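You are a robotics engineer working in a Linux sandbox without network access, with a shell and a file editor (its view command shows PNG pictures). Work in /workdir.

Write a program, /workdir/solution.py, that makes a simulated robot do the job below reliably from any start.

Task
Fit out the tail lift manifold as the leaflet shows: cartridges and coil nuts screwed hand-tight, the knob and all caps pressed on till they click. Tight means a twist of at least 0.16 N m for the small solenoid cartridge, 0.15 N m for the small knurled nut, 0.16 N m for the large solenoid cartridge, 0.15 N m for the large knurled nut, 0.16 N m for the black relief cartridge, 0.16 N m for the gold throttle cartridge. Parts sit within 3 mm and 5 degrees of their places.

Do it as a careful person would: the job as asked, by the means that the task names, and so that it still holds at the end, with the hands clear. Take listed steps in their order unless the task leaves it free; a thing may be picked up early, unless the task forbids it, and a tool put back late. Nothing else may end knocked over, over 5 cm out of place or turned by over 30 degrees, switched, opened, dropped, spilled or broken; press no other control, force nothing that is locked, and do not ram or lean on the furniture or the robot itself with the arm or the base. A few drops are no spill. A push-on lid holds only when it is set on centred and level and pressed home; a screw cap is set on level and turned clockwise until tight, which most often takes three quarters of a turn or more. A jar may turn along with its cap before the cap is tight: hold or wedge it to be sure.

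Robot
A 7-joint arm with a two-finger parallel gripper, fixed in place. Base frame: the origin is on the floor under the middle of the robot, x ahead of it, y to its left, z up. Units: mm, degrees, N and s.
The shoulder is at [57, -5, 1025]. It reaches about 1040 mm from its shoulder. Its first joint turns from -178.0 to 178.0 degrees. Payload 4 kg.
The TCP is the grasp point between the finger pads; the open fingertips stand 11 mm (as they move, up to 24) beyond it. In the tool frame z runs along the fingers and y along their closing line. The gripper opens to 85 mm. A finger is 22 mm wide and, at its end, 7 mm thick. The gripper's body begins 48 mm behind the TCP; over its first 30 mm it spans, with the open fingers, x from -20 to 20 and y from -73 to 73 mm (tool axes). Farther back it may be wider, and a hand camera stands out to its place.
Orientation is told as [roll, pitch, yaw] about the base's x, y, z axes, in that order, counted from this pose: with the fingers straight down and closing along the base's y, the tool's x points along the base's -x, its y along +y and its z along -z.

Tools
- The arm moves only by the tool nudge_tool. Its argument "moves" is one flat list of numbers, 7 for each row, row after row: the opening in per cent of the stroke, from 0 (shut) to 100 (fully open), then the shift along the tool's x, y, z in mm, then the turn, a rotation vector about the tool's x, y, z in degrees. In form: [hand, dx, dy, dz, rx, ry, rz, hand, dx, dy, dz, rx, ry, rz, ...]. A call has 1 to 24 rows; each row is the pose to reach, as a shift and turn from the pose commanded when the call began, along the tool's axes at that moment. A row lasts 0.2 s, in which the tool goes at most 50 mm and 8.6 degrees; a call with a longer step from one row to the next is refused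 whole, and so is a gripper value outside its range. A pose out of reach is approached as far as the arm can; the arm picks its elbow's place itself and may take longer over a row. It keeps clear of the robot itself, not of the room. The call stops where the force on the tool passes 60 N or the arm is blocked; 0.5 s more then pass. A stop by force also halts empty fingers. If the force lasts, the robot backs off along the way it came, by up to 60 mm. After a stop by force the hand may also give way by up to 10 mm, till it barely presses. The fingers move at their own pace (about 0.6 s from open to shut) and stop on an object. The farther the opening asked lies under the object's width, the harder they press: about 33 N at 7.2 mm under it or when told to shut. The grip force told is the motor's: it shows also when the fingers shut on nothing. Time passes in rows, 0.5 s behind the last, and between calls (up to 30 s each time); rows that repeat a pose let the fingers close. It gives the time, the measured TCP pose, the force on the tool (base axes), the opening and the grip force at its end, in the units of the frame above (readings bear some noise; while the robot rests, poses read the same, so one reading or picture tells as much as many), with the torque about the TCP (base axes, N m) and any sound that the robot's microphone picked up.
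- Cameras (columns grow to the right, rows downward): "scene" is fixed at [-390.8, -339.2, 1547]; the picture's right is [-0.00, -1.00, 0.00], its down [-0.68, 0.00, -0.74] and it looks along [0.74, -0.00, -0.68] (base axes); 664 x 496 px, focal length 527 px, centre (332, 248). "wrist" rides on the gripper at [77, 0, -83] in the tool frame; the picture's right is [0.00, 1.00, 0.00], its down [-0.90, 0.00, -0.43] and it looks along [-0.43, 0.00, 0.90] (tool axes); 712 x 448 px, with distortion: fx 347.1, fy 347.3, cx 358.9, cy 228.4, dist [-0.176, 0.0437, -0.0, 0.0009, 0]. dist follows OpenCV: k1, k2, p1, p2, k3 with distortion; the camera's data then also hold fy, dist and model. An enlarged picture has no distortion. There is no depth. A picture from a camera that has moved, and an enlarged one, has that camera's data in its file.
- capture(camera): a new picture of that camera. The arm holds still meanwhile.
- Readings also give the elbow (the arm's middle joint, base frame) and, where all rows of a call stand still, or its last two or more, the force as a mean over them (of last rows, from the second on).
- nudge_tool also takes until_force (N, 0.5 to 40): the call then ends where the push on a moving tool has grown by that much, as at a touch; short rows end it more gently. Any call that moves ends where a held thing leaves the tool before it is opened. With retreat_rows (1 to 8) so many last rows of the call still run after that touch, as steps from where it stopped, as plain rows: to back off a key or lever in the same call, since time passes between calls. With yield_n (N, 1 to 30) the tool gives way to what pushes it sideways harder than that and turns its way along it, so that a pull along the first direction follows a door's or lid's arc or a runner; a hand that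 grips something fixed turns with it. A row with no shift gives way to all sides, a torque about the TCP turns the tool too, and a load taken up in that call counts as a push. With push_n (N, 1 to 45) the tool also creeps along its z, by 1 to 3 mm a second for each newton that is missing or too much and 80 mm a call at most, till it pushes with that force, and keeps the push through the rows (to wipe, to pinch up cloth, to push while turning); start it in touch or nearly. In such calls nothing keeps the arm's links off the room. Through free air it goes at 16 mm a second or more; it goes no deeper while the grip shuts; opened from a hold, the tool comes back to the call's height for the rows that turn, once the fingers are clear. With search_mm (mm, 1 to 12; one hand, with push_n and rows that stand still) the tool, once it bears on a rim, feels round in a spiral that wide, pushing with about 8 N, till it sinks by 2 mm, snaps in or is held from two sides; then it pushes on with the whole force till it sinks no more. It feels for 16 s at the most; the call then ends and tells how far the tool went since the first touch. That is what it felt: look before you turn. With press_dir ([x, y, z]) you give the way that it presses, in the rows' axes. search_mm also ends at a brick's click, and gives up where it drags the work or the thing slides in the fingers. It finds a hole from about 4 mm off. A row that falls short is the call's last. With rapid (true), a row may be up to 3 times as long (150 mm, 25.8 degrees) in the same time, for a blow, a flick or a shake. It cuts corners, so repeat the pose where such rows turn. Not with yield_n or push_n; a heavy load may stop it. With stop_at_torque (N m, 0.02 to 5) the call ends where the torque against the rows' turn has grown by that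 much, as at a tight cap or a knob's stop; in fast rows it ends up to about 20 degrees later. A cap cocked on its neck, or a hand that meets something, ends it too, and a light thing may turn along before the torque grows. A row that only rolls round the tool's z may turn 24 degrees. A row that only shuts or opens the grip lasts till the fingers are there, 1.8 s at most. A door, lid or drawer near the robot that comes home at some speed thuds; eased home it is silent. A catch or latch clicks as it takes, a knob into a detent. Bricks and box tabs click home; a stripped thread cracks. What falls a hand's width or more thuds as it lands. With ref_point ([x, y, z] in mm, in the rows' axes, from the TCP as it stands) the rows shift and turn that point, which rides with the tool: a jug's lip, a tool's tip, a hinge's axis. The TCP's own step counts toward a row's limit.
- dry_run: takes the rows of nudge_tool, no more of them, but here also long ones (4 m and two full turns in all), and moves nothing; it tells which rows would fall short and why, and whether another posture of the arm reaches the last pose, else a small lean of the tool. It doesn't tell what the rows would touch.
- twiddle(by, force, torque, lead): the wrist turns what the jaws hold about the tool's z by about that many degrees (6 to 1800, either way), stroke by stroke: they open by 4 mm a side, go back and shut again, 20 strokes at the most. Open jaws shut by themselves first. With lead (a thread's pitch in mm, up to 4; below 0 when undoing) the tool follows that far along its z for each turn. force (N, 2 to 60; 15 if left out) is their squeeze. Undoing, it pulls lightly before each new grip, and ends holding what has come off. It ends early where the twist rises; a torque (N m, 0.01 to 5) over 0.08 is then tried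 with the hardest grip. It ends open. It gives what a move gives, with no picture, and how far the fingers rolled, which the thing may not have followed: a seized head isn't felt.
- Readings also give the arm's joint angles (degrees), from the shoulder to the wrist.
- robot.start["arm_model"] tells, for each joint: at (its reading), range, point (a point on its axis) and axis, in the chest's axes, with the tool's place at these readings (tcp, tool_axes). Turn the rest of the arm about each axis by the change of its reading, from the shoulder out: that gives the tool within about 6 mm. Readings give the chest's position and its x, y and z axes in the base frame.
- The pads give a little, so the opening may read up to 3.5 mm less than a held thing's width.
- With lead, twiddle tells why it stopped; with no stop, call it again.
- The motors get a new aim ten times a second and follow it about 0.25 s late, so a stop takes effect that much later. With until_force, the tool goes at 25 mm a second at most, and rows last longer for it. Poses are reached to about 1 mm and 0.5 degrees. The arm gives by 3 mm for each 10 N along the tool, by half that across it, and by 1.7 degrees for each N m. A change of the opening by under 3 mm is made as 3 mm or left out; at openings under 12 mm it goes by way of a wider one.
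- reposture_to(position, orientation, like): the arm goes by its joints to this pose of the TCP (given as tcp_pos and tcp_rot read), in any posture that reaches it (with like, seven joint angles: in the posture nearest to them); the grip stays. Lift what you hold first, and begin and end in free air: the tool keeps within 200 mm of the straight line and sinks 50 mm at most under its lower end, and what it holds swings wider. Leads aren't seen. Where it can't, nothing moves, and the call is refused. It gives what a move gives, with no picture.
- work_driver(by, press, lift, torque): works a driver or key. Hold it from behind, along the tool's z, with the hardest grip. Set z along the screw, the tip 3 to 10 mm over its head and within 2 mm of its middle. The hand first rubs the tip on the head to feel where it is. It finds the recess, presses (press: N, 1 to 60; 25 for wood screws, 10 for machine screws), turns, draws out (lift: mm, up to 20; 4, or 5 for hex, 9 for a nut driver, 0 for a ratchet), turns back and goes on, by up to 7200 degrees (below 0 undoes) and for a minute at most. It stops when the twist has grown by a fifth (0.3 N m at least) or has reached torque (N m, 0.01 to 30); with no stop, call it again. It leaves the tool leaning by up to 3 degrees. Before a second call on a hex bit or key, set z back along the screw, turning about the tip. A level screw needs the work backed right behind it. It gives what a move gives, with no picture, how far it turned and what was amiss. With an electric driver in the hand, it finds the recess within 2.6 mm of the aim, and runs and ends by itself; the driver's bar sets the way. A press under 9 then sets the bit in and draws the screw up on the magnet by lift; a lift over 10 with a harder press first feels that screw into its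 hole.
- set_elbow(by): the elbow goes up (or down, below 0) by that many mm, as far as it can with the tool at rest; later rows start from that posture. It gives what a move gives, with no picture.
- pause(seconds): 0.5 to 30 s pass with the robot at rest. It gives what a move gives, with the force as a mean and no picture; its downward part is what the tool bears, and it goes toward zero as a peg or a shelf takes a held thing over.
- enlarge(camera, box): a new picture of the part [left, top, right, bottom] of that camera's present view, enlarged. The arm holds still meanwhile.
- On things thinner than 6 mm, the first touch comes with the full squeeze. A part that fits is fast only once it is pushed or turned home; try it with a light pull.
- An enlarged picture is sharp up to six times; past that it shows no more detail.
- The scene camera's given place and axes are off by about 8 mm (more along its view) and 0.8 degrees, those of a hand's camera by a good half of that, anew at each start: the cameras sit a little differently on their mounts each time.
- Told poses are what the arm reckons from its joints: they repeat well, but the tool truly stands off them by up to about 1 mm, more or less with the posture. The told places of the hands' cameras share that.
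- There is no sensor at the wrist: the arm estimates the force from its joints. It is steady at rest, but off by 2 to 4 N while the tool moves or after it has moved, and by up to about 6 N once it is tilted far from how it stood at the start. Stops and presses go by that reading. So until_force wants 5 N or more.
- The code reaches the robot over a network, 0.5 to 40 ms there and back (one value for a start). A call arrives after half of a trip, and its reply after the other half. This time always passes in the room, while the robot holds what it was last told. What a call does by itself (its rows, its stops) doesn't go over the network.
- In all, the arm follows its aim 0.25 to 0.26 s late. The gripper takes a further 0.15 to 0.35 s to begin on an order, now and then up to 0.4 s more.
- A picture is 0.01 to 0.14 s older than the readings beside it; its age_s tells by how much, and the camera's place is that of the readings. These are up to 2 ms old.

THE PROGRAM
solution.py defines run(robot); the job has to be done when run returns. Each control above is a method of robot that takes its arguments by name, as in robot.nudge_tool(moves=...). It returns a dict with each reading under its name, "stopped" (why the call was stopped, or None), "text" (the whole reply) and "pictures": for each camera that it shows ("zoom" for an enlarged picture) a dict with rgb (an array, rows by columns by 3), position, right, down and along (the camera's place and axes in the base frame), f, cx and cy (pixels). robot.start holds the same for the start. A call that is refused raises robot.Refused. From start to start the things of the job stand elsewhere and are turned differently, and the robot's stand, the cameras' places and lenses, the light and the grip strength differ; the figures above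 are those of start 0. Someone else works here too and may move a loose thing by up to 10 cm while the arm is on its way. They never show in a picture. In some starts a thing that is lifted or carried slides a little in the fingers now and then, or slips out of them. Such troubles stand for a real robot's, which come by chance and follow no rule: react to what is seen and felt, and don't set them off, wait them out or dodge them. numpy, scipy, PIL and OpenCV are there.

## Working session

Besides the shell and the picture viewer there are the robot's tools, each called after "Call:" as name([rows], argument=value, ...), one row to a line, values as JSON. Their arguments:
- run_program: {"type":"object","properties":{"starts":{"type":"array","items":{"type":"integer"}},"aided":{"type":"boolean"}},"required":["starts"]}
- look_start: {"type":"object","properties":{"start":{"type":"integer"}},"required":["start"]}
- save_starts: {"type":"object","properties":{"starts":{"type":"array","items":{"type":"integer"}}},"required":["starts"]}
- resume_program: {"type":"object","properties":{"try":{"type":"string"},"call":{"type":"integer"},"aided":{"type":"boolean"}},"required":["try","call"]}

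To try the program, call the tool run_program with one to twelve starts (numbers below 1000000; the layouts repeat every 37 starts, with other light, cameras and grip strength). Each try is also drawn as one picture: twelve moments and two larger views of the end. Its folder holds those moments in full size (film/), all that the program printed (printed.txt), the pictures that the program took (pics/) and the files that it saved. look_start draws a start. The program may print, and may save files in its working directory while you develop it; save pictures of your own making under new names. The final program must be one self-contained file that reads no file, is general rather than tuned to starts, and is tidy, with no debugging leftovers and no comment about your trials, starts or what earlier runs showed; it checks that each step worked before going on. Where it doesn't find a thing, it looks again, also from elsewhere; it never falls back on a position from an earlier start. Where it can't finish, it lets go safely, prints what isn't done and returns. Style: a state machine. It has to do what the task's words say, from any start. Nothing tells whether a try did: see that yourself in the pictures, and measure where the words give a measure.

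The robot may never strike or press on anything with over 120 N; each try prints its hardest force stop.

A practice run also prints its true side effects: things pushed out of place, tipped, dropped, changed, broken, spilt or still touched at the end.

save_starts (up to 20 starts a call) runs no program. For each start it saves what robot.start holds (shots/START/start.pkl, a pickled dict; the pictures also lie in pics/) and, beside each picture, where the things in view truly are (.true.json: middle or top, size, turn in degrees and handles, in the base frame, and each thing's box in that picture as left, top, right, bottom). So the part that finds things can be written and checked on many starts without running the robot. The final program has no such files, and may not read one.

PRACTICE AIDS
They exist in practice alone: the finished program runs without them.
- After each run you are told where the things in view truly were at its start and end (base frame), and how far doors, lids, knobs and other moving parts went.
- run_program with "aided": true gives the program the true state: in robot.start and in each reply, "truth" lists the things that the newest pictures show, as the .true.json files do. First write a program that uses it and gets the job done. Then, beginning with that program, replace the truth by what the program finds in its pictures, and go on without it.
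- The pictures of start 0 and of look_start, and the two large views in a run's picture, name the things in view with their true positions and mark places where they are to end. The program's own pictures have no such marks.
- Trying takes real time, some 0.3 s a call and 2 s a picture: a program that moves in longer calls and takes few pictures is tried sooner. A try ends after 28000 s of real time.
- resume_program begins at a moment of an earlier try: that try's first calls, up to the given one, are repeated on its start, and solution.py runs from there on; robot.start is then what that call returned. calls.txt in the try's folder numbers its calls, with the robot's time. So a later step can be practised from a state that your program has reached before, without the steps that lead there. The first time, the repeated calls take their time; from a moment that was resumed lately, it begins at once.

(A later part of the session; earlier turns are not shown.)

```bash
cd /workdir && cat src/d_arm.py src/e_bench.py src/f_parts.py
```

```text
# ---------------------------------------------------------------- the arm

FULL = 85.
WRIST = 309.
SPAN = (262., 718.)


def tip(width):
    """How far the fingertips stand beyond the TCP at that opening."""
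    return 24.4 - 57.15 * (1 - np.sqrt(1 - ((min(width, FULL) / 2 - 6) / 57.15) ** 2))


@lru_cache(None)
def hand(width):
    """Boxes round the gripper, its camera and the wrist as rows of low and high corners, for y >= 0."""
    inner, end = width / 2, tip(width)
    widest = 62 + .13 * width
    return np.array([
        [-11, inner, end - 6, 11, inner + 7, end],
        [-11, inner, end - 39, 11, inner + 13.5, end - 6],
        [-15, inner, end - 45, 15, inner + 26, end - 39],
        [-15, inner, end - 58, 15, inner + 33, end - 44],
        [-19, min(inner, .6 * inner + 4), -64, 19, (inner + 35 + widest) / 2, end - 55],
        [-21, 0, -97, 21, widest, -47.5],
        [-39, 0, -150, 39, 40, -94],
        [-56, 0, -123, -28, 19, -78],
        [58, 0, -120, 99, 16, -76],
        [35, 0, -126, 62, 8, -104],
        [30, 0, -172, 82, 51, -126],
        [-46, 0, -WRIST - 46, 46, 46, -150]], float)


@lru_cache(None)
def fingers(width):
    """What hides the view of the wrist camera."""
    return Shape([box(b[0::3], sorted(side * (b[1::3] + (-.5, 0))), b[2::3], 'print')
                  for b in hand(width)[:5] for side in (1, -1)] + [box((-17, 17), (-60, 60), (-90, -50), 'print')])


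class Chain:
    """The arm's kinematics, for many postures at once."""

    def __init__(self, start):
        model, chest = start['arm_model'], pose(start['chest position'], np.array(start['chest axes']).T)
        self.at, self.limits = np.array(model['at']), np.array(model['range'])
        self.points, self.axes = carry(chest, model['point']), unit(np.array(model['axis']) @ chest[:3, :3].T)
        self.tool = chest @ pose(model['tcp'], np.array(model['tool_axes']).T)
        self.skew = np.cross(np.eye(3), self.axes[:, None])
        self.shoulder = self.points[1]

    def forward(self, joints):
        """Tool poses, and each joint's point and axis."""
        angles = np.radians(np.atleast_2d(joints) - self.at)[..., None, None]
        turns = np.eye(3) + np.sin(angles) * self.skew + (1 - np.cos(angles)) * (self.skew @ self.skew)
        frames, points, axes = np.tile(np.eye(4), (len(turns), 1, 1)), [], []
        for index, point in enumerate(self.points):
            points.append(frames[:, :3, :3] @ point + frames[:, :3, 3])
            axes.append(frames[:, :3, :3] @ self.axes[index])
            frames[:, :3, :3] = frames[:, :3, :3] @ turns[:, index]
            frames[:, :3, 3] = points[-1] - frames[:, :3, :3] @ point
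        return frames @ self.tool, np.stack(points, 1), np.stack(axes, 1)

    def solve(self, goal, seeds, steps=30):
        """The postures that the seeds lead to, and which of them reach the goal, or each its own goal."""
        joints = np.array(seeds, float)
        for _ in range(steps):
            tools, points, axes = self.forward(joints)
            turn = Rotation.from_matrix(goal[..., :3, :3] @ tools[:, :3, :3].transpose(0, 2, 1)).as_rotvec()
            error = np.c_[(goal[..., :3, 3] - tools[:, :3, 3]) / 300, turn]
            reached = np.linalg.norm(error, axis=1) < 2e-3
            if reached.all():
                break
            slope = np.concatenate([np.cross(axes, tools[:, None, :3, 3] - points) / 300, axes], 2)
            step = (slope @ np.linalg.solve(slope.transpose(0, 2, 1) @ slope + 1e-3 * np.eye(6), error[..., None]))[..., 0]
            joints = wrap(joints + np.degrees(step * np.minimum(1, .5 / (abs(step).max(1, keepdims=True) + 1e-9))))
        return joints, reached

    def room(self, joints):
        return np.minimum(joints - self.limits[:, 0], self.limits[:, 1] - joints).min(-1)

    def plain(self, joints):
        """Whether the wrist is bent the usual way, with room to spare in all joints."""
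        return self.room(joints) > 15 and joints[5] > 12 and abs(joints[4]) < 100

    def stretch(self, goals):
        """The distance from the shoulder to the wrist."""
        return np.linalg.norm(goals[..., :3, 3] - WRIST * goals[..., :3, 2] - self.shoulder, axis=-1)

    def spans(self, goals, margin=0.):
        stretch = self.stretch(goals)
        return (stretch > SPAN[0] + margin) & (stretch < SPAN[1] - margin)

    def posture(self, goal, near=None):
        """Joint angles for the goal with the elbow up and the wrist unflipped, or None."""
        wrist = goal[:3, 3] - WRIST * goal[:3, 2] - self.shoulder
        roll = wrap(heading(-goal[:3, 0] + goal[:3, 2] * goal[2, 0] / (goal[2, 2] - 1.01)) - heading(wrist) - 180)
        seeds = [[heading(wrist), 40, 0, 90, j5, j6, wrap(roll + j7)] for j5, j6, j7 in
                 ((0, 55, 0), (0, -35, 0), (60, 55, 45), (-60, 55, -45), (60, 55, -45), (-60, 55, 45))]
        joints, reached = self.solve(goal, seeds)
        cost = 3 * np.maximum(30 - self.room(joints), 0) + abs(joints[:, 2]) + .5 * abs(joints[:, 4])
        if near is not None:
            cost += .1 * abs(joints - near).sum(1)
        cost[~reached | (self.room(joints) < 4) | (abs(joints[:, 2]) > 70) | (joints[:, 1] < -45)] = np.inf
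        return joints[cost.argmin()] if np.isfinite(cost.min()) else None


def between(start, goal, shares):
    step = untwist(inverse(start) @ goal)
    return [start @ twist(step * share) for share in shares]


def sweep(first, last, least=0):
    """Postures from one to another, all joints moving together."""
    return np.linspace(first, last, 2 + max(int(abs(last - first).max() / 3), least))


def paced(path, speed, turn):
    """Poses along the path, one for each row, that start and end gently."""
    steps = np.array([untwist(inverse(a) @ b) for a, b in zip(path, path[1:])])
    rows = np.maximum(np.linalg.norm(steps[:, :3], axis=1) / (speed / 5), np.linalg.norm(steps[:, 3:], axis=1) / turn)
    clock = np.r_[0, np.cumsum(rows + 1e-6)]
    count = int(np.ceil(clock[-1]))
    pace = np.ones(count) if speed <= 60 or clock[-1] < .4 else np.r_[.3, .7, np.ones(max(count - 2, 0)), .7, .3]
    places = np.interp(np.cumsum(pace) / pace.sum() * clock[-1], clock, np.arange(len(path)))
    legs = np.minimum(places.astype(int), len(steps) - 1)
    return [path[leg] @ twist(steps[leg] * (place - leg)) for leg, place in zip(legs, places)]


class Arm:
    """The robot's controls in terms of poses.  The aim is the pose last commanded, which rows start from."""

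    def __init__(self, robot):
        self.robot, self.reply, self.chain = robot, robot.start, Chain(robot.start)
        self.aim, self.opening, self.clicked = self.tcp, FULL, False

    @property
    def tcp(self):
        axes = Rotation.from_euler('xyz', self.reply['tcp_rot'], degrees=True).as_matrix() @ downward(0)
        return pose(self.reply['tcp_pos'], axes)

    @property
    def joints(self):
        return np.array(self.reply['joint angles'])

    @property
    def width(self):
        return self.reply['width']

    @property
    def stopped(self):
        return self.reply['stopped'] or ''

    def call(self, control, aim, **arguments):
        """Work a control that should leave the arm at that aim; it comes to rest within a millimetre of it."""
        self.reply = getattr(self.robot, control)(**arguments)
        sounds = ' '.join(line for line in self.reply['text'].split('\n') if line.startswith('heard'))
        self.clicked |= 'snap' in sounds or 'click' in sounds
        error = untwist(inverse(aim) @ self.tcp)
        near = not self.stopped and np.linalg.norm(error[:3]) < 1.5 and np.linalg.norm(error[3:]) < .5
        self.aim = aim @ twist(error * (.25 if near else 1))

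    def nudge(self, poses, **options):
        rows = [(self.opening / FULL * 100, *untwist(inverse(self.aim) @ goal)) for goal in poses]
        self.call('nudge_tool', poses[-1], moves=np.ravel(rows).tolist(), **options)

    def follow(self, poses, **stops):
        """Send one pose for each row; False where the arm stopped or fell short."""
        for first in range(0, len(poses), 24):
            batch = poses[first:first + 24]
            self.nudge(batch, **stops)
            error = untwist(inverse(batch[-1]) @ self.tcp)
            if self.stopped or abs(error[:3]).max() > 14 or abs(error[3:]).max() > 4:
                return False
            if first + 24 < len(poses):
                self.aim = batch[-1]
        return True

    def line(self, goal, speed=200., hold=0, **stops):
        return self.follow(paced([self.aim, goal], speed, 8.3) + [goal] * hold, **stops)

    def wind(self, axis, angle, pace, rise, **stops):
        """Turn the hand about an upright axis, by pace degrees a row at most, while it rises."""
        start = self.aim
        upright = start[2, 2] < -.999
        shares = middles(abs(angle), pace if upright else min(pace, 7))
        shares += shares[0]
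        if upright:
            return self.follow([start @ pose((0, 0, -rise * share), rot('z', -angle * share)) for share in shares], **stops)
        return self.follow([axis @ pose((0, 0, rise * share), rot('z', angle * share)) @ inverse(axis) @ start
                            for share in shares], **stops)

    def twiddle(self, angle, torque):
        """Run what is between the fingers down its thread; gives how far the fingers have turned it."""
        self.call('twiddle', self.aim, by=angle, force=20, torque=torque, lead=LEAD)
        self.aim, self.opening = self.tcp, self.width
        return abs(self.reply['fingers rolled'])

    def stroke(self, shift, force):
        """Press down, and keep pressing while the hand shifts."""
        poses = [self.aim] * 3 + paced([self.aim, shifted(self.aim, shift)], 20, 8)
        self.nudge(poses, push_n=force, press_dir=(-self.aim[2, :3]).tolist())
        self.aim = self.tcp

    def feel(self, width, force):
        """Push straight down and feel round for a way in."""
        self.nudge([self.aim] * 3, push_n=force, search_mm=width, press_dir=(-self.aim[2, :3]).tolist())
        self.aim = self.tcp

    def grip(self, opening):
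        self.opening = float(np.clip(opening, 0, FULL))
        self.nudge([self.aim])

    def rest(self):
        self.call('pause', self.aim, seconds=.5)

    def raise_elbow(self):
        self.call('set_elbow', self.aim, by=300)

    def heave(self, height):
        """Lift the hand to a height from the shoulder alone, which works whatever the wrist's posture."""
        tools = self.chain.forward(self.joints - np.outer(np.arange(0, 60, 2), np.eye(7)[1]))[0]
        count = np.argmax(np.r_[tools[:-1, 2, 3] >= height, True])
        if count:
            self.follow(paced([self.aim, *tools[1:count + 1]], 150, 8))
        return self.tcp[2, 3] > height - 60

    def reposture(self, goal, joints):
        angles = Rotation.from_matrix(goal[:3, :3] @ downward(0)).as_euler('xyz', degrees=True)
        try:
            self.call('reposture_to', goal, position=goal[:3, 3].tolist(), orientation=angles.tolist(), like=joints.tolist())
        except self.robot.Refused:
            return False
        return not self.stopped

    def picture(self, camera='wrist', frame=None):
        reply = self.robot.capture(camera=camera) if frame is None else self.robot.enlarge(camera=camera, box=frame)
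        return next(iter(reply['pictures'].values()))

# ---------------------------------------------------------------- what stands on the bench

BENCH = 740.
HEIGHT = 68.
BORES = {'SV1': (-105, 25.5, 10.), 'SV2': (-35, 25.5, 13.7), 'RV': (35, 25.5, 11.6), 'FC': (105, 25.5, 8.5)}
PORTS = {name: (40 * index - 120, -34.3, radius) for index, (name, radius) in enumerate(
    {'P': 9.5, 'A1': 7.5, 'B1': 7.5, 'M': 5.7, 'A2': 7.5, 'B2': 7.5, 'T': 11.}.items())}
BLOCK = Shape([box((-145, 145), (-60, 60), (8 - HEIGHT, 0), 'steel')], [(x, y, 0, r, 1) for x, y, r in BORES.values()], 5.)
PLATE = Shape([box((-171, 171), (-63, 63), (-HEIGHT, 8 - HEIGHT), 'metal'),
               box((-168, -145), (-16, 16), (8 - HEIGHT, -38), 'metal'),
               box((145, 168), (-16, 16), (8 - HEIGHT, -38), 'metal')], spacing=5.)
NIPPLES = [Shape([rod(r + 4.7, 0, 7.5, 'metal', (0, 1), (x, y)), rod(r, 7.5, 22.3, 'metal', (0, 3), (x, y))])
           for x, y, r in PORTS.values()]
RACK_PLACE = pose((-310, 10.5, 29 - HEIGHT))
RACK = Shape([box((-120, 120), (-21.5, 21.5), (-29, 0), 'metal')],
             [(x, 0, 0, r, 1) for x, (_, _, r) in zip((-90, -30, 30, 90), BORES.values())], 5.)
LEAFLET = Shape([box((-212.5, 212.5), (0, 3), (0, 304), 'print')], spacing=10.)
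LEAFLET_STAND = Shape([Solid([[(-212.5, y, z), (212.5, y, z), (212.5, 150, z), (-212.5, 150, z)] for y, z in ((3, 0), (146, 266))],
                             'print')], spacing=14.)
LEAFLET_LEAN = pose(axes=rot('x', -28.3))


def find_manifold(view, step=4.):
    """The likeliest pose of the manifold in a picture, or None: dark bores and ports on plain metal amid green."""
    xs = ys = np.arange(-1100, 1100, step)
    rgb, covered = view.plan(pose((0, 0, BENCH + HEIGHT)), xs, ys)
    light = cv2.GaussianBlur(np.log(rgb.mean(2) + 20), (0, 0), 1.)
    closed = cv2.morphologyEx(light, cv2.MORPH_CLOSE, cv2.getStructuringElement(cv2.MORPH_ELLIPSE, (11, 11)))
    spots = np.clip((closed - light) / .4, 0, 1) * covered
    green = np.clip(greenness(rgb) / .2, 0, 1) * covered
    plain = (1 - spots) * (1 - green) * covered * (rgb.mean(2) > 70)
    rows, columns = np.nonzero((cv2.blur(plain, (15, 15)) > .4) & (np.hypot(*np.meshgrid(xs, ys)) < 880))
    if not len(rows):
        return None

    def mean(image, points, yaw):
        x, y = np.rint(np.array(points)[:, :2] @ rot('z', yaw)[:2, :2].T / step).astype(int).T
        return image[rows[:, None] + y, columns[:, None] + x].mean(1)

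    found = []
    for yaw in range(0, 360, 3):
        score = (mean(spots, list(BORES.values()), yaw) * (.3 + mean(spots, list(PORTS.values()), yaw))
                 * mean(plain, list(product((-134, -70, 0, 70, 134), (12, 32, 50))), yaw) ** 2
                 * (.3 + mean(green, list(product((-120, -40, 40, 120), (-85, 78))), yaw)))
        found.append((score.max(), xs[columns[score.argmax()]], ys[rows[score.argmax()]], yaw))
    score, x, y, yaw = max(found)
    return pose((x, y, BENCH + HEIGHT), rot('z', yaw)) if score > .3 else None


def calibrate(views, frame, others, height):
    """The wrist camera's true pose on its mount and the manifold's pose, from pictures taken all round it.

    Also gives the share of the edges that agree with both."""
    frame = pose((*frame[:2, 3], height), frame[:3, :3])
    spreads = np.r_[[5.] * 3, [.7] * 3, 20, 20, .1, 0, 0, 5, [.3] * 3 * len(views)]
    blocks = [max((fit(Thing(BLOCK, frame), [view], (12, 12, 5, .5, .5, 2), (reach, reach / 2, 4, 2, 1), others)
                   for reach in (8, 18)), key=lambda result: result[1])[0] for view in views]

    def poses(values, index):
        slack = values[12 + 3 * index:15 + 3 * index]
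        return frame @ twist(values[6:12]), shifted(views[index].told, slack) @ twist(values)

    values = np.zeros(len(spreads))
    for _ in range(2):
        found = [Edges(view, block, 1, others) for view, block in zip(views, blocks)]
        values = descend(lambda trial: np.concatenate([e.errors(*poses(trial, i)) for i, e in enumerate(found)]),
                         spreads, .15, values, 6)
        blocks = [Thing(BLOCK, view.frame @ inverse(poses(values, index)[1]) @ poses(values, index)[0])
                  for index, view in enumerate(views)]
    error = np.concatenate([abs(edges.errors(*poses(values, i))) for i, edges in enumerate(found)])
    return twist(values), poses(values, 0)[0], (error < .4).sum() / max(sum(edges.count for edges in found), 100)


def find_leaflet(views, manifold):
    """The pose of the leaflet's foot line behind the manifold, or None: pale paper above it, green bench below."""
    step, level = 3., manifold @ pose((0, 0, -HEIGHT))
    xs, ys = np.arange(-620, 620, step), np.arange(-120, 560, step)
    plans = [view.plan(level, xs, ys) for view in views]
    count = sum(covered for _, covered in plans) + 1e-6
    green = sum(covered * (greenness(rgb) > .08) for rgb, covered in plans) / count
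    paper = sum(covered * (greenness(rgb) < .08) * (rgb.mean(2) > 110) for rgb, covered in plans) / count
    columns, rows = np.meshgrid(np.flatnonzero(abs(xs) < 300), np.flatnonzero((ys > 80) & (ys < 350)))

    def mean(image, points, yaw):
        x, y = np.rint(np.array(points) @ rot('z', yaw)[:2, :2].T / step).astype(int).T
        return image[rows.reshape(-1, 1) + y, columns.reshape(-1, 1) + x].mean(1)

    found, line = [], np.linspace(-205, 205, 11)
    for yaw in np.arange(-36, 37, 1.5):
        score = (mean(paper, list(product(line, (4,))), yaw) * mean(green, list(product(line, (-5,))), yaw)
                 * (1 + mean(green, [(-224, 4), (224, 4)], yaw)))
        found.append((score.max(), xs[columns.flat[score.argmax()]], ys[rows.flat[score.argmax()]], yaw))
    score, x, y, yaw = max(found)
    if score < .4:
        return None
    foot = level @ pose((x, y, 0), rot('z', yaw))
    sheet, _ = fit(Thing(LEAFLET, foot @ LEAFLET_LEAN), views, (12, 4, 0, 0, 0, 2), (14, 7, 3), [Thing(BLOCK, manifold)], foot)
    return sheet.frame @ inverse(LEAFLET_LEAN)

# ---------------------------------------------------------------- the parts and the leaflet's steps

TOPPLING = 108      # a tilt from which a part that was upside down drops on to its side


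@dataclass(eq=False)
class Kind:
    """A sort of part.  Its bands, each (low, high, width, whether six-sided), are where the fingers may take it."""
    name: str
    family: str
    shape: Shape
    bands: list
    lying: tuple

    @property
    def length(self):
        return self.shape.corners[:, 2].max()

    @property
    def girth(self):
        return np.hypot(*self.shape.corners[:, :2].T).max()

    @property
    def head(self):
        """The band that takes the most twist."""
        return self.bands[2 if self.family == 'cartridge' else 0]

    @property
    def stable(self):
        """The tilts in which it may be set down on the bench."""
        return (90,) if self.family == 'cartridge' else (0, 90)

    @property
    def likeness(self):
        """The least share of its outline that a picture bears out when its pose is right."""
        return .45 if self.family in ('cartridge', 'coil') else .62

    @cached_property
    def area(self):
        """The size of its outline, on average over all sides."""
        return np.linalg.norm(self.shape.skin[1], axis=1).sum() / 4

    @cached_property
    def core(self):
        """Its shape without a plug that stands out to one side."""
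        return Shape(self.shape.solids[:1], self.shape.holes) if self.family == 'coil' else self.shape

    def tilts(self, any_way):
        """How it may rest: as it is laid out, or any way that it can after a fall."""
        if self.family == 'cartridge':
            return 0, 90
        return (0, 90) if any_way else (90,) if self is TAMPER else (0,)

    def resting(self, x, y, level, tilt, turn):
        """The part with its middle over a place of a level surface: upright, lying, toppling or upside down."""
        slope, height = self.lying if tilt == 90 else (tilt, abs(rot('y', tilt)[2]) @ (self.lying[1], 0, self.length / 2))
        return Thing(self.shape, pose((x, y, level + height), rot('z', turn) @ rot('y', slope))
                     @ pose((0, 0, -self.length / 2)), self)


def cap(name, family, colour, width, height):
    shape = Shape([rod(width / 2, 0, height, colour, (0, 1))], [(0, 0, 0, width / 2 - 2.5, -1)], 3.)
    return Kind(name, family, shape, [(0, height, width, False)], (90, width / 2))


def ring(name, family, colour, width, height, bore):
    holes = [(0, 0, height, bore / 2, 1), (0, 0, 0, bore / 2, -1)]
    shape = Shape([rod(width / 2, 0, height, colour, (.7, .7))], holes, 3.)
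    return Kind(name, family, shape, [(0, height, width, False)], (90, width / 2))


def coil(name, width, height, bore):
    plug = box((-9, 9), (width / 2 - 3, width / 2 + 11), (height / 2 - 8, height / 2 + 8), 'metal')
    holes = [(0, 0, height, bore / 2, 1), (0, 0, 0, bore / 2, -1)]
    shape = Shape([rod(width / 2, 0, height, 'coil', (.7, .7)), plug], holes)
    return Kind(name, 'coil', shape, [(0, height, width, False)], (90, width / 2))


def cartridge(name, colour, nose, flats, above, lying):
    solids = [rod(nose, 0, 10, 'steel', (1, 0)), rod(nose - 1.2, 10, 22, 'steel'), rod(nose + 1.3, 22, 36, colour),
              hexagon(flats, 36, 50, colour)]
    bands, low = [(0, 22, 2 * nose + 1.8, False), (22, 36, 2 * nose + 2.8, False), (36, 50, flats, True)], 50
    for radius, high, paint in above:
        solids.append(rod(radius, low, high, paint))
        bands += [(low, high, 2 * radius, False)] * (high - low > 17)
        low = high
    return Kind(name, 'cartridge', Shape(solids, spacing=3.), bands, lying)


RED = cap('red port cap', 'cap', 'red', 24, 17)
YELLOW = cap('yellow port cap', 'cap', 'yellow', 20.8, 17)
BLACK = cap('black port cap', 'cap', 'black', 17.2, 17)
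BLUE = cap('blue port cap', 'cap', 'blue', 28, 17)
TAMPER = cap('orange tamper cap', 'cap', 'orange', 23.8, 38.7)
KNOB = cap('green throttle knob', 'cap', 'green', 29.8, 18)
SMALL_SPACER = ring('small coil spacer', 'spacer', 'white', 25, 9, 13.6)
LARGE_SPACER = ring('large coil spacer', 'spacer', 'white', 28, 9, 16.6)
SMALL_NUT = ring('small knurled nut', 'nut', 'black', 28, 15, 11)
LARGE_NUT = ring('large knurled nut', 'nut', 'black', 31, 15, 14)
SMALL_COIL = coil('small valve coil', 36.6, 40, 15)
LARGE_COIL = coil('large valve coil', 45.6, 50, 18)
THROTTLE = cartridge('gold throttle cartridge', 'gold', 6.6, 27, [(8, 57, 'gold'), (4, 70, 'steel')], (79, 13.3))
RELIEF = cartridge('black relief cartridge', 'black', 9.6, 32, [(9, 68, 'black'), (6.2, 73, 'steel'), (3.5, 84, 'steel')],
                   (80, 17.))
SMALL_VALVE = cartridge('small solenoid cartridge', 'steel', 8.1, 27, [(6.4, 95, 'steel'), (5, 112, 'steel')], (90, 13.5))
LARGE_VALVE = cartridge('large solenoid cartridge', 'steel', 11.7, 36, [(7.9, 105, 'steel'), (6.4, 122, 'steel')], (90, 18.))


@dataclass(eq=False)
class Step:
    """A part and its place.  The heights are those of its lower end over the block: as it meets the place, when it
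    is set on and when it is home.  A part that is screwed has to take the twist."""
    kind: Kind
    place: str
    meets: float
    rests: float
    home: float
    twist: float = 0.

    def seat(self, manifold, height):
        return manifold @ pose((*{**PORTS, **BORES}[self.place][:2], height))

    def __str__(self):
        return f'{self.kind.name} at {self.place}'


STEPS = [*(Step(kind, port, 22.3, 8.5, 8.5) for kind, port in zip((RED, YELLOW, YELLOW, BLACK, YELLOW, YELLOW, BLUE), PORTS)),
         Step(THROTTLE, 'FC', 0, -31.3, -36, .35), Step(RELIEF, 'RV', 0, -31.3, -36, .35),
         Step(SMALL_VALVE, 'SV1', 0, -31.3, -36, .42), Step(LARGE_VALVE, 'SV2', 0, -31.3, -36, .42),
         Step(SMALL_SPACER, 'SV1', 76, 17, 14), Step(LARGE_SPACER, 'SV2', 86, 22, 14),
         Step(SMALL_COIL, 'SV1', 76, 23, 23), Step(LARGE_COIL, 'SV2', 86, 23, 23),
         Step(SMALL_NUT, 'SV1', 76, 73, 63, .27), Step(LARGE_NUT, 'SV2', 86, 83, 73, .27),
         Step(TAMPER, 'RV', 48, 14.5, 14.5), Step(KNOB, 'FC', 34, 21, 21)]
# The coils come up a second time, because tightening a nut may drag the coil under it round.
ORDER = STEPS[:-2] + [step for step in STEPS if step.kind.family == 'coil'] + STEPS[-2:]
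LEAD = 1.5
```

```bash
cd /workdir && cat src/g_find.py
```

```text
# ---------------------------------------------------------------- finding the loose parts

BENCH_COLOUR = np.array([110, 150, 125])
LEVELS = BENCH + np.array([0, 8, 29, HEIGHT])
MISFIT = 4.
# Each paint's ranges of hue, saturation and brightness; the sides of neutral things take on the bench's green.
PAINTS = {'bench': [((198, 222), (.24, .4), (-.6, .3)), ((195, 230), (.2, .34), (-.9, -.25))],
          'red': [((-26, 6), (.3, 3), (-1.4, 1))],
          'orange': [((297, 325), (.45, 3), (-1.2, 1))],
          'yellow': [((264, 284), (.55, 3), (-.9, 1))],
          'gold': [((250, 295), (.2, 1.1), (-1.6, 1))],
          'green': [((200, 224), (.55, 3), (-1.3, .5))],
          'blue': [((85, 150), (.3, 3), (-1.3, 1))],
          'white': [((0, 360), (0, .19), (-.3, 1)), ((195, 260), (0, .27), (-.8, -.2))],
          'steel': [((0, 360), (0, .17), (-1.3, 1)), ((190, 240), (0, .29), (-1.3, -.25))],
          'black': [((0, 360), (0, .17), (-3, -.15)), ((190, 240), (0, .3), (-3, -.65))]}
PAINTS['metal'] = PAINTS['white'] + PAINTS['steel'] + PAINTS['black']
PAINTS['coil'] = PAINTS['black'] + [((225, 270), (.15, .9), (-2, -.3))]


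def balance(views):
    """The gains that give the bench its usual colour."""
    pixels = np.concatenate([view.rgb[::4, ::4].reshape(-1, 3) for view in views])
    return BENCH_COLOUR / np.median(pixels[(greenness(pixels) > .1) & (pixels[:, 1] > 60)], 0)


def bench_top(views, manifold, step=6.):
    """The outline of as much of the bench as the pictures show."""
    level = manifold @ pose((0, 0, -HEIGHT))
    xs, ys = np.arange(-900, 900, step), np.arange(-600, 600, step)
    plans = [view.plan(level, xs, ys) for view in views]
    green = np.any([covered & (misfit(tones_of(rgb), 'bench') < 2) for rgb, covered in plans], 0)
    _, labels, sizes, _ = cv2.connectedComponentsWithStats(cv2.erode(np.uint8(green), np.ones((3, 3))))
    rows, columns = np.nonzero((labels > 0) & (sizes[labels, 4] > 60))
    return ConvexHull(carry(level, np.c_[xs[columns], ys[rows], 0 * rows])[:, :2]).equations


def beyond(top, points):
    """How far each point lies outside the bench's outline."""
    return (points[..., :2] @ top[:, :2].T + top[:, 2]).max(-1)


def tones_of(rgb):
    logs = np.log(rgb + 15)
    red, blue = logs[..., 0] - logs[..., 1], logs[..., 2] - logs[..., 1]
    return np.degrees(np.arctan2(blue, red)), np.hypot(red, blue), logs.max(-1) - np.float32(np.log(165))


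def misfit(tones, paint):
    hue, saturation, light = tones
    least = np.full(hue.shape, MISFIT, np.float32)
    for hues, saturations, lights in PAINTS[paint]:
        turn = np.maximum(abs(wrap(hue - sum(hues) / 2)) - (hues[1] - hues[0]) / 2, 0) * saturation / 57.3
        least = np.minimum(least, (turn / .03) ** 2 + ((saturation - saturation.clip(*saturations)) / .03) ** 2
                           + ((light - light.clip(*lights)) / .12) ** 2)
    return least


class Chart:
    """A picture with, for each pixel, how badly the bench and the things known so far account for its colour."""

    def __init__(self, view, top, things):
        self.view, self.misfits = view, {}
        self.tones = tones_of(cv2.GaussianBlur(view.rgb, (0, 0), .6))
        coarse = np.stack(np.meshgrid(*(np.arange(size // 8) * 8 + 3.5 for size in view.size)), -1)
        rays, floor = (values.reshape(*coarse.shape[:2], 3) for values in
                       (view.rays(coarse.reshape(-1, 2)), view.on_level(coarse.reshape(-1, 2), BENCH)))
        self.rays = unit(cv2.resize(rays, tuple(view.size)))
        self.tried = np.zeros(self.rays.shape[:2], bool)
        self.depth = np.full(self.rays.shape[:2], np.inf, np.float32)
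        self.unexplained = self.misfit('bench') * (cv2.resize(beyond(top, floor), tuple(view.size)) < 0)
        for thing in (*view.blockers, *things):
            self.add(thing)

    @cached_property
    def ridges(self):
        """For each of eight directions, how clearly each pixel lies on an edge that runs that way."""
        logs = cv2.GaussianBlur(np.log(self.view.rgb + 25), (0, 0), .9)
        slopes = np.stack([cv2.Sobel(logs, -1, *order) for order in ((1, 0), (0, 1))], -1) / 8
        along = abs(slopes @ np.float32(circle(1, 0, 16)[:8, :2].T)).max(2)
        return cv2.dilate(np.clip((np.roll(along, 4, 2) - 1.5 * along) / .03, 0, 1), np.ones((3, 3)))

    def traced(self, thing, shifts):
        """For each shift of a thing, the length of its outline that lies on edges, less half of what is in sight."""
        points, ways = thing.shape.outline(carry(inverse(thing.frame), self.view.eye), 4.)
        along = np.diff(self.view.project(carry(thing.frame, [points, points + .1 * ways])), axis=0)[0]
        sector = np.rint(np.arctan2(along[:, 1], along[:, 0]) * 8 / np.pi).astype(int) % 8
        spots = carry(thing.frame, points) + shifts[:, None]
        pixels = self.view.project(spots)
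        x, y = np.moveaxis(np.clip(np.rint(pixels).astype(int), 0, self.view.size - 1), -1, 0)
        seen = self.view.contains(pixels) & (np.linalg.norm(spots - self.view.eye, axis=-1) < self.depth[y, x] + 3)
        return ((self.ridges[y, x, sector] - .5) * seen).sum(1)

    def misfit(self, paint):
        if paint not in self.misfits:
            self.misfits[paint] = misfit(self.tones, paint) if paint in PAINTS else np.zeros_like(self.depth)
            if paint == 'steel':
                self.misfits[paint] = np.minimum(self.misfits[paint], self.misfit('bench') + 1.5)
        return self.misfits[paint]

    def cast(self, thing):
        """The window of the picture that a thing lies in, and there the depth of each of its solids."""
        pixels = self.view.project(thing.cloud)
        pixels = pixels[self.view.contains(pixels, -40)]
        if not self.view.contains(pixels).any():
            return np.s_[:0, :0], []
        low, high = np.maximum(pixels.min(0) - 6, 0).astype(int), (pixels.max(0) + 7).astype(int)
        window, step = np.s_[low[1]:high[1], low[0]:high[0]], 1 + int(np.prod(high - low) ** .5 / 70)
        rays = cv2.blur(self.rays[window], (step, step), anchor=(0, 0))[::step, ::step] @ np.float32(thing.frame[:3, :3])
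        eye, (height, width) = carry(inverse(thing.frame), self.view.eye), self.depth[window].shape
        return window, [cv2.resize(solid.entry(eye, rays), None, fx=step, fy=step, interpolation=cv2.INTER_NEAREST)[:height, :width]
                        for solid in thing.shape.solids]

    def add(self, thing):
        window, depths = self.cast(thing)
        fringe = np.ones((1 + 2 * int(np.clip(1.5 * self.view.scale(thing.middle), 2, 4)),) * 2)
        for solid, depth in zip(thing.shape.solids, depths):
            self.depth[window] = np.minimum(self.depth[window], depth)
            covered = cv2.dilate(np.uint8(np.isfinite(depth)), fringe) > 0
            self.unexplained[window] = np.minimum(self.unexplained[window],
                                                  np.where(covered, self.misfit(solid.colour)[window], MISFIT))

    def account(self, thing):
        """What a thing accounts for, and how much of it is in sight, in mm2."""
        window, depths = self.cast(thing)
        if not depths:
            return np.zeros(2)
        seen = np.min(depths, 0) < self.depth[window] + 3
        wrong = np.choose(np.argmin(depths, 0), [self.misfit(solid.colour)[window] for solid in thing.shape.solids])
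        return np.array([(self.unexplained[window] - wrong)[seen].sum() / MISFIT, seen.sum()]) / self.view.scale(thing.middle) ** 2

    def bare(self, thing):
        """How much of a thing's place shows the bare bench, and how much of it is in sight, in mm2."""
        window, depths = self.cast(thing)
        if not depths:
            return np.zeros(2)
        seen = np.min(depths, 0) < self.depth[window] + 3
        return np.array([(self.misfit('bench')[window][seen] < 1).sum(), seen.sum()]) / self.view.scale(thing.middle) ** 2

    def weigh(self, shape, frames, count=None):
        """Roughly what a shape would account for in each of these poses."""
        points, normals, colours = (values[:count] for values in shape.patches)
        axes = frames[:, :3, :3].transpose(0, 2, 1)
        spots = points @ axes + frames[:, None, :3, 3]
        pixels, sight = self.view.project(spots), self.view.eye - spots
        distance = np.linalg.norm(sight, axis=-1)
        area = np.maximum(((normals @ axes) * sight).sum(-1) / distance, 0) * len(shape.patches[0]) / len(points)
        x, y = np.moveaxis(np.clip(np.rint(pixels).astype(int), 0, self.view.size - 1), -1, 0)
        area *= self.view.contains(pixels) & (distance < self.depth[y, x] + 3)
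        gain = self.unexplained[y, x]
        for colour in set(colours):
            gain[:, colours == colour] -= self.misfit(colour)[y[:, colours == colour], x[:, colours == colour]]
        return (gain * area).sum(1) / MISFIT

    def stain(self):
        """The largest patch that is not accounted for and not yet looked into: its size in mm2 and its pixels."""
        mask = cv2.morphologyEx(np.uint8((self.unexplained > 2.5) & ~self.tried), cv2.MORPH_OPEN, np.ones((3, 3)))
        count, labels, stats, centres = cv2.connectedComponentsWithStats(mask)
        if count < 2:
            return 0., None
        sizes = [area / self.view.scale(spot) ** 2 for area, spot in zip(stats[1:, 4], self.view.on_level(centres[1:], BENCH + 15))]
        return max(sizes), np.argwhere(labels == 1 + np.argmax(sizes))[:, ::-1]


def weigh(charts, shape, frames, count=None):
    return sum(chart.weigh(shape, np.array(frames), count) for chart in charts)


def account(charts, thing):
    return sum(chart.account(thing) for chart in charts)


def nudged(frame, middle, shifts, turns):
    """The pose shifted on its level and turned about the upright through a point, in all these ways."""
    frames = np.array([pose(middle, rot('z', turn)) @ pose(-middle) @ frame for turn in turns]).repeat(len(shifts), 0)
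    frames[:, :2, 3] += np.tile(np.array(shifts)[:, :2], (len(turns), 1))
    return frames


def likeliest(charts, view, pixels, kind, tilt, bench):
    """The part of that kind, resting in that way behind these pixels of a view, that accounts for the most."""
    turns = range(0, 360, 15) if tilt == 90 else (0,)
    frames, step, slack = [], 5. if len(turns) > 1 else 3., 12 * (tilt != 90 and kind.length > 30)
    for level in LEVELS:
        frame = kind.resting(0, 0, level, tilt, 0).frame
        spots = view.on_level(pixels[::len(pixels) // 400 + 1], carry(frame, (0, 0, kind.length / 2))[2])
        spots = np.unique(np.rint((spots[:, None] + circle(slack, 0, 8)).reshape(-1, 3) / step), axis=0) * step
        spots = spots[(bench.level_at(spots) == level) & (beyond(bench.top, spots) < 10)]
        frames.extend(nudged(frame, np.zeros(3), spots, turns))
    if kind.family == 'cartridge' and tilt == 0:
        frames.extend(bench.manifold @ RACK_PLACE @ pose((x, y, -23)) for x, y, *_ in RACK.holes)
    if not frames:
        return None
    frames = np.array(frames)[np.argsort(-weigh(charts, kind.core, frames, 32))[:50]]
    frame = frames[weigh(charts, kind.core, frames).argmax()]
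    for step in (3, 2, 1):
        frames = nudged(frame, carry(frame, (0, 0, kind.length / 2)), step * np.array(list(product((0, -1, 1), repeat=2))),
                        (0, -3 * step, 3 * step)[:len(turns)])
        frame = frames[weigh(charts, kind.core, frames).argmax()]
    return Thing(kind.core, frame, kind)


def grounded(thing):
    """The part raised or lowered till it rests on the nearest of the level surfaces."""
    rises = LEVELS - thing.bottom
    return thing.moved(rises[abs(rises).argmin()] * UP)


def settle(thing, views, others, reaches=(3, 1.5, 1)):
    """Fit a resting part by its edges; a lying cartridge may lean on something."""
    across = unit(np.cross(UP, thing.frame[:3, 2])) if thing.lying else np.array([0., 1., 0.])
    pivot = pose(carry(thing.frame, (0, 0, thing.kind.length / 2)), np.c_[np.cross(across, UP), across, UP])
    if thing.lying and thing.kind.family == 'cartridge':
        thing = grounded(fit(grounded(thing), views, (3, 3, .5, 0, 1, 8), reaches, others, pivot)[0])
    turns = thing.lying or thing.kind.family == 'cartridge'
    return fit(thing, views, (3, 3, .2, 0, 0, 8 * turns), reaches, others, pivot)


def plugged(coil, views, others, span):
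    """The coil turned about its axis, by no more than the span, so that its plug best matches the pictures."""
    for turns in (np.arange(-span, span + 1, 3), np.arange(-2, 2.1, .5)):
        coils = [Thing(coil.kind.shape, coil.frame @ spun(turn), coil.kind) for turn in turns]
        merits = [support(other, views, others) - 100 * (other.bottom < coil.bottom - 3) for other in coils]
        coil = coils[gaussian_filter1d(merits, 1.2 / (turns[1] - turns[0]), mode='nearest').argmax()]
    return coil


def postures(thing, view, others):
    """The ways in which a part might rest where a picture shows it: on the level, or on what stands there."""
    kind, level = thing.kind, grounded(thing).bottom
    for tilt, turn in [(0, 0), *product((90,), range(0, 180, 20))]:
        height = carry(kind.resting(0, 0, level, tilt, turn).frame, (0, 0, kind.length / 2))[2]
        x, y, _ = view.on_level(view.project(thing.middle), height)[0]
        guess = Thing(kind.core, kind.resting(x, y, level, tilt, turn).frame, kind)
        yield guess
        perches = (guess.moved(rise * unit(view.eye - guess.middle)) for rise in range(0, 30, 2))
        perch = next((perch for perch in perches if not any(perch.meets(other) for other in others)), guess)
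        if perch.bottom > level + 3:
            yield perch


def resolve(thing, charts, others, any_way=False):
    """Settle what a rough search leaves open: which way a part lies and how far along, or where a coil's plug points.

    Gives the part and the share of its outline that the pictures bear out."""
    kind, views = thing.kind, [chart.view for chart in charts]
    thing, share = settle(Thing(kind.core, thing.frame, kind), views, others, (5, 3, 1.5))
    found = [(thing, share)]
    if kind.family == 'cartridge' and thing.lying:
        middle, along = carry(thing.frame, (0, 0, kind.length / 2)), heading(thing.frame[:3, 2])
        for turn, slope in product((0, 180), (0, 11, -9)):
            frame = pose(middle, rot('z', along + turn) @ rot('y', kind.lying[0] + slope))
            guesses = [Thing(kind.shape, frame @ pose((0, 0, shift - kind.length / 2)), kind) for shift in range(-24, 25, 4)]
            guesses = [guess.moved((thing.bottom - guess.bottom) * UP) for guess in guesses]
            found.append(settle(max(guesses, key=lambda guess: account(charts, guess)[0]), views, others))
    elif kind.family != 'cartridge' and any_way and share < kind.likeness + .18:
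        found += [settle(guess, views, others, (4, 2, 1.5)) for guess in postures(thing, views[0], others)]
    thing, share = max(found, key=lambda result: max(account(charts, result[0])[0], kind.area / 4) * result[1]
                       * (1 - abs(tilt_of(result[0].frame) - kind.lying[0]) / 120 * (kind.family == 'cartridge')))
    if any_way and share < kind.likeness + .05 and len(views) > 1:
        askew, better = fit(thing, views, (2, 2, 3, 8, 8, 8), (4, 3, 2, 1.5), others)
        if better > share + .15 and askew.bottom > BENCH - 2:
            thing, share = askew, better
    return settle(plugged(thing, views, others, 180), views, others, (1,)) if kind.family == 'coil' else (thing, share)


def readings(charts, chart, size, pixels, kinds, bench, any_way):
    """What a patch of a picture may be: for each kind that fits it, a merit and the part."""
    around = chart.view.on_level(pixels.mean(0), BENCH + 15) + circle(20, 0, 12)
    charts = sorted(charts, key=lambda other: -other.view.shows(around, bench.fixed[:1]).sum() * other.view.scale(around[0])
                    - 1000 * (other is chart))[:3]
    guesses = []
    for kind in kinds:
        colours = np.min([chart.misfit(solid.colour)[pixels[:, 1], pixels[:, 0]] for solid in kind.shape.solids], 0)
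        if (colours < 2).mean() * size > .1 * kind.area:
            guesses += [likeliest(charts, chart.view, pixels, kind, tilt, bench) for tilt in kind.tilts(any_way)]
    guesses = [(account(charts, thing)[0], thing) for thing in guesses if thing]
    found = {}
    for gain, thing in guesses:
        if gain > max(.6 * max(gain for gain, _ in guesses), .2 * thing.kind.area):
            thing, share = resolve(thing, charts, bench.fixed, any_way)
            gain, area = account(charts, thing)
            if (share > .56 * thing.kind.likeness and bench.level_at(thing.middle[None])[0]
                    and gain * share > max(.12 * area + .05 * thing.kind.area, found.get(thing.kind, (0,))[0])):
                found[thing.kind] = (gain * share, thing)
                thing.share = share
    return found


def search(charts, wanted, bench, any_way):
    """Parts of the wanted kinds where the pictures show something that is not accounted for."""
    objects = []
    for _ in range(3 * len(wanted) + 6):
        (size, pixels), chart = max(((chart.stain(), chart) for chart in charts), key=lambda item: item[0][0])
        if size < .3 * min(kind.area for kind in wanted):
            break
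        found = readings(charts, chart, size, pixels, dict.fromkeys(wanted), bench, any_way)
        if found:
            objects.append(found)
            for other in charts:
                other.add(max(found.values(), key=lambda item: item[0])[1])
        else:
            chart.tried[pixels[:, 1], pixels[:, 0]] = True
    merits = np.array([[found.get(kind, (0,))[0] for kind in wanted] for found in objects]).reshape(-1, len(wanted))
    return [objects[row][wanted[column]][1] for row, column in zip(*linear_sum_assignment(merits, maximize=True))
            if merits[row, column]]


def rummage(charts, kind, bench):
    """A part of that kind on the manifold or the rack, where only its edges set it off; or None."""
    grid = np.array(list(product(np.arange(-432, 174, 2.5), np.arange(-64, 65, 2.5), (0,))))
    spots, guesses = carry(bench.manifold, grid), []
    spots[:, 2] = bench.level_at(spots)
    cells = np.c_[(grid[:, :2] + (0, 65)) // 65, spots[:, 2]]
    turns = np.arange(0, 360, 7.5) if kind.family == 'cartridge' else range(0, 180, 20)
    for cell in np.unique(cells[spots[:, 2] > BENCH], axis=0):
        members = spots[(cells == cell).all(1)]
        centre = members.mean(0)
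        best = sorted(charts, key=lambda chart: -chart.view.shows(members[::9] + 8 * UP, bench.fixed[:1]).mean()
                      * chart.view.scale(centre))[:3]
        for tilt, turn in [(0, 0), *product((90,), turns)]:
            thing = Thing(kind.core, kind.resting(*centre, tilt, turn).frame, kind)
            merits = sum(chart.traced(thing, members - centre) for chart in best)
            guesses.append((merits.max(), thing.moved(members[merits.argmax()] - centre), best))
    found = []
    for _, thing, best in sorted(guesses, key=lambda guess: -guess[0])[:40]:
        if len(found) < 8 and not any(thing.meets(other, 4) for other in bench.fixed + bench.loose):
            thing, share = resolve(thing, best, bench.fixed)
            gain, area = account(best, thing)
            found.append((share + min(gain, 0) / max(area, 1), thing))
    share, thing = max(found, key=lambda result: result[0], default=(0, None))
    return thing if share > kind.likeness else None


def flipped(thing):
    return Thing(thing.shape, thing.frame @ pose((0, 0, thing.kind.length), rot('y', 180)), thing.kind)


def hollow(view, cap, others):
    """What share of the rim of a cap's mouth a picture shows at the end that faces the camera."""
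    if carry(inverse(cap.frame), view.eye)[2] > 0:
        cap = flipped(cap)
    edges = Edges(view, cap, 1, others)
    return (np.hypot(*edges.points[:, :2].T) < cap.kind.girth - 2).sum() / edges.rims


class Bench:
    """What is known to stand on the bench."""

    def __init__(self, manifold, leaflet, top):
        self.manifold, self.top, self.loose, self.fitted = manifold, top, [], {}
        self.tumbled = {TAMPER}     # the kinds that may be lying any way up
        self.block, self.plate, self.rack = Thing(BLOCK, manifold), Thing(PLATE, manifold), Thing(RACK, manifold @ RACK_PLACE)
        self.furniture = [self.block, self.plate, self.rack, *(Thing(shape, manifold) for shape in NIPPLES),
                          Thing(LEAFLET, leaflet @ LEAFLET_LEAN), Thing(LEAFLET_STAND, leaflet)]

    @property
    def fixed(self):
        return self.furniture + list(self.fitted.values())

    def besides(self, thing):
        return [other for other in self.fixed + self.loose if other is not thing]

    def level_at(self, points):
        """The height of what a part would rest on at each point; 0 behind the leaflet."""
        x, y, _ = carry(inverse(self.furniture[-1].frame), points).T
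        level = np.where((abs(x) < 225) & (y > 0), 0, BENCH)
        for thing, height in zip((self.plate, self.rack, self.block), LEVELS[1:]):
            local = carry(inverse(thing.frame), points)
            level[(abs(local[:, :2]) < thing.shape.corners[:, :2].max(0)).all(1)] = height
        return level

    def update(self, views, kinds, any_way=False):
        """Bring the loose parts up to date with new pictures; kinds lists all that should be lying about."""
        charts, unsure, wanted = [Chart(view, self.top, self.fixed) for view in views], [], list(kinds)
        for thing in sorted(self.loose, key=lambda thing: np.linalg.norm(thing.middle - views[0].eye)):
            bare, area = sum(chart.bare(thing) for chart in charts)
            if area > .15 * thing.kind.area and bare > .8 * area:
                self.loose.remove(thing)
                continue
            if area > .5 * thing.kind.area:
                settled, share = settle(thing, views, self.besides(thing))
                if share < .4:
                    unsure.append(thing)
                    continue
                thing.frame = settled.frame if share > .6 else thing.frame
                wanted.remove(thing.kind)
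            for chart in charts:
                chart.add(thing)
        for new in search(charts, wanted, self, any_way) if wanted else ():
            alike = [thing for thing in self.loose if thing.kind is new.kind]
            new.sure = not any_way and new.kind not in self.tumbled
            if len(alike) < kinds.count(new.kind):
                self.loose.append(new)
                continue
            old = min(alike, key=lambda thing: np.linalg.norm(thing.middle - new.middle) - 200 * (thing in unsure))
            if np.linalg.norm(old.middle - new.middle) < 130 and new.share > .5:
                old.frame, old.sure = new.frame, new.sure
```

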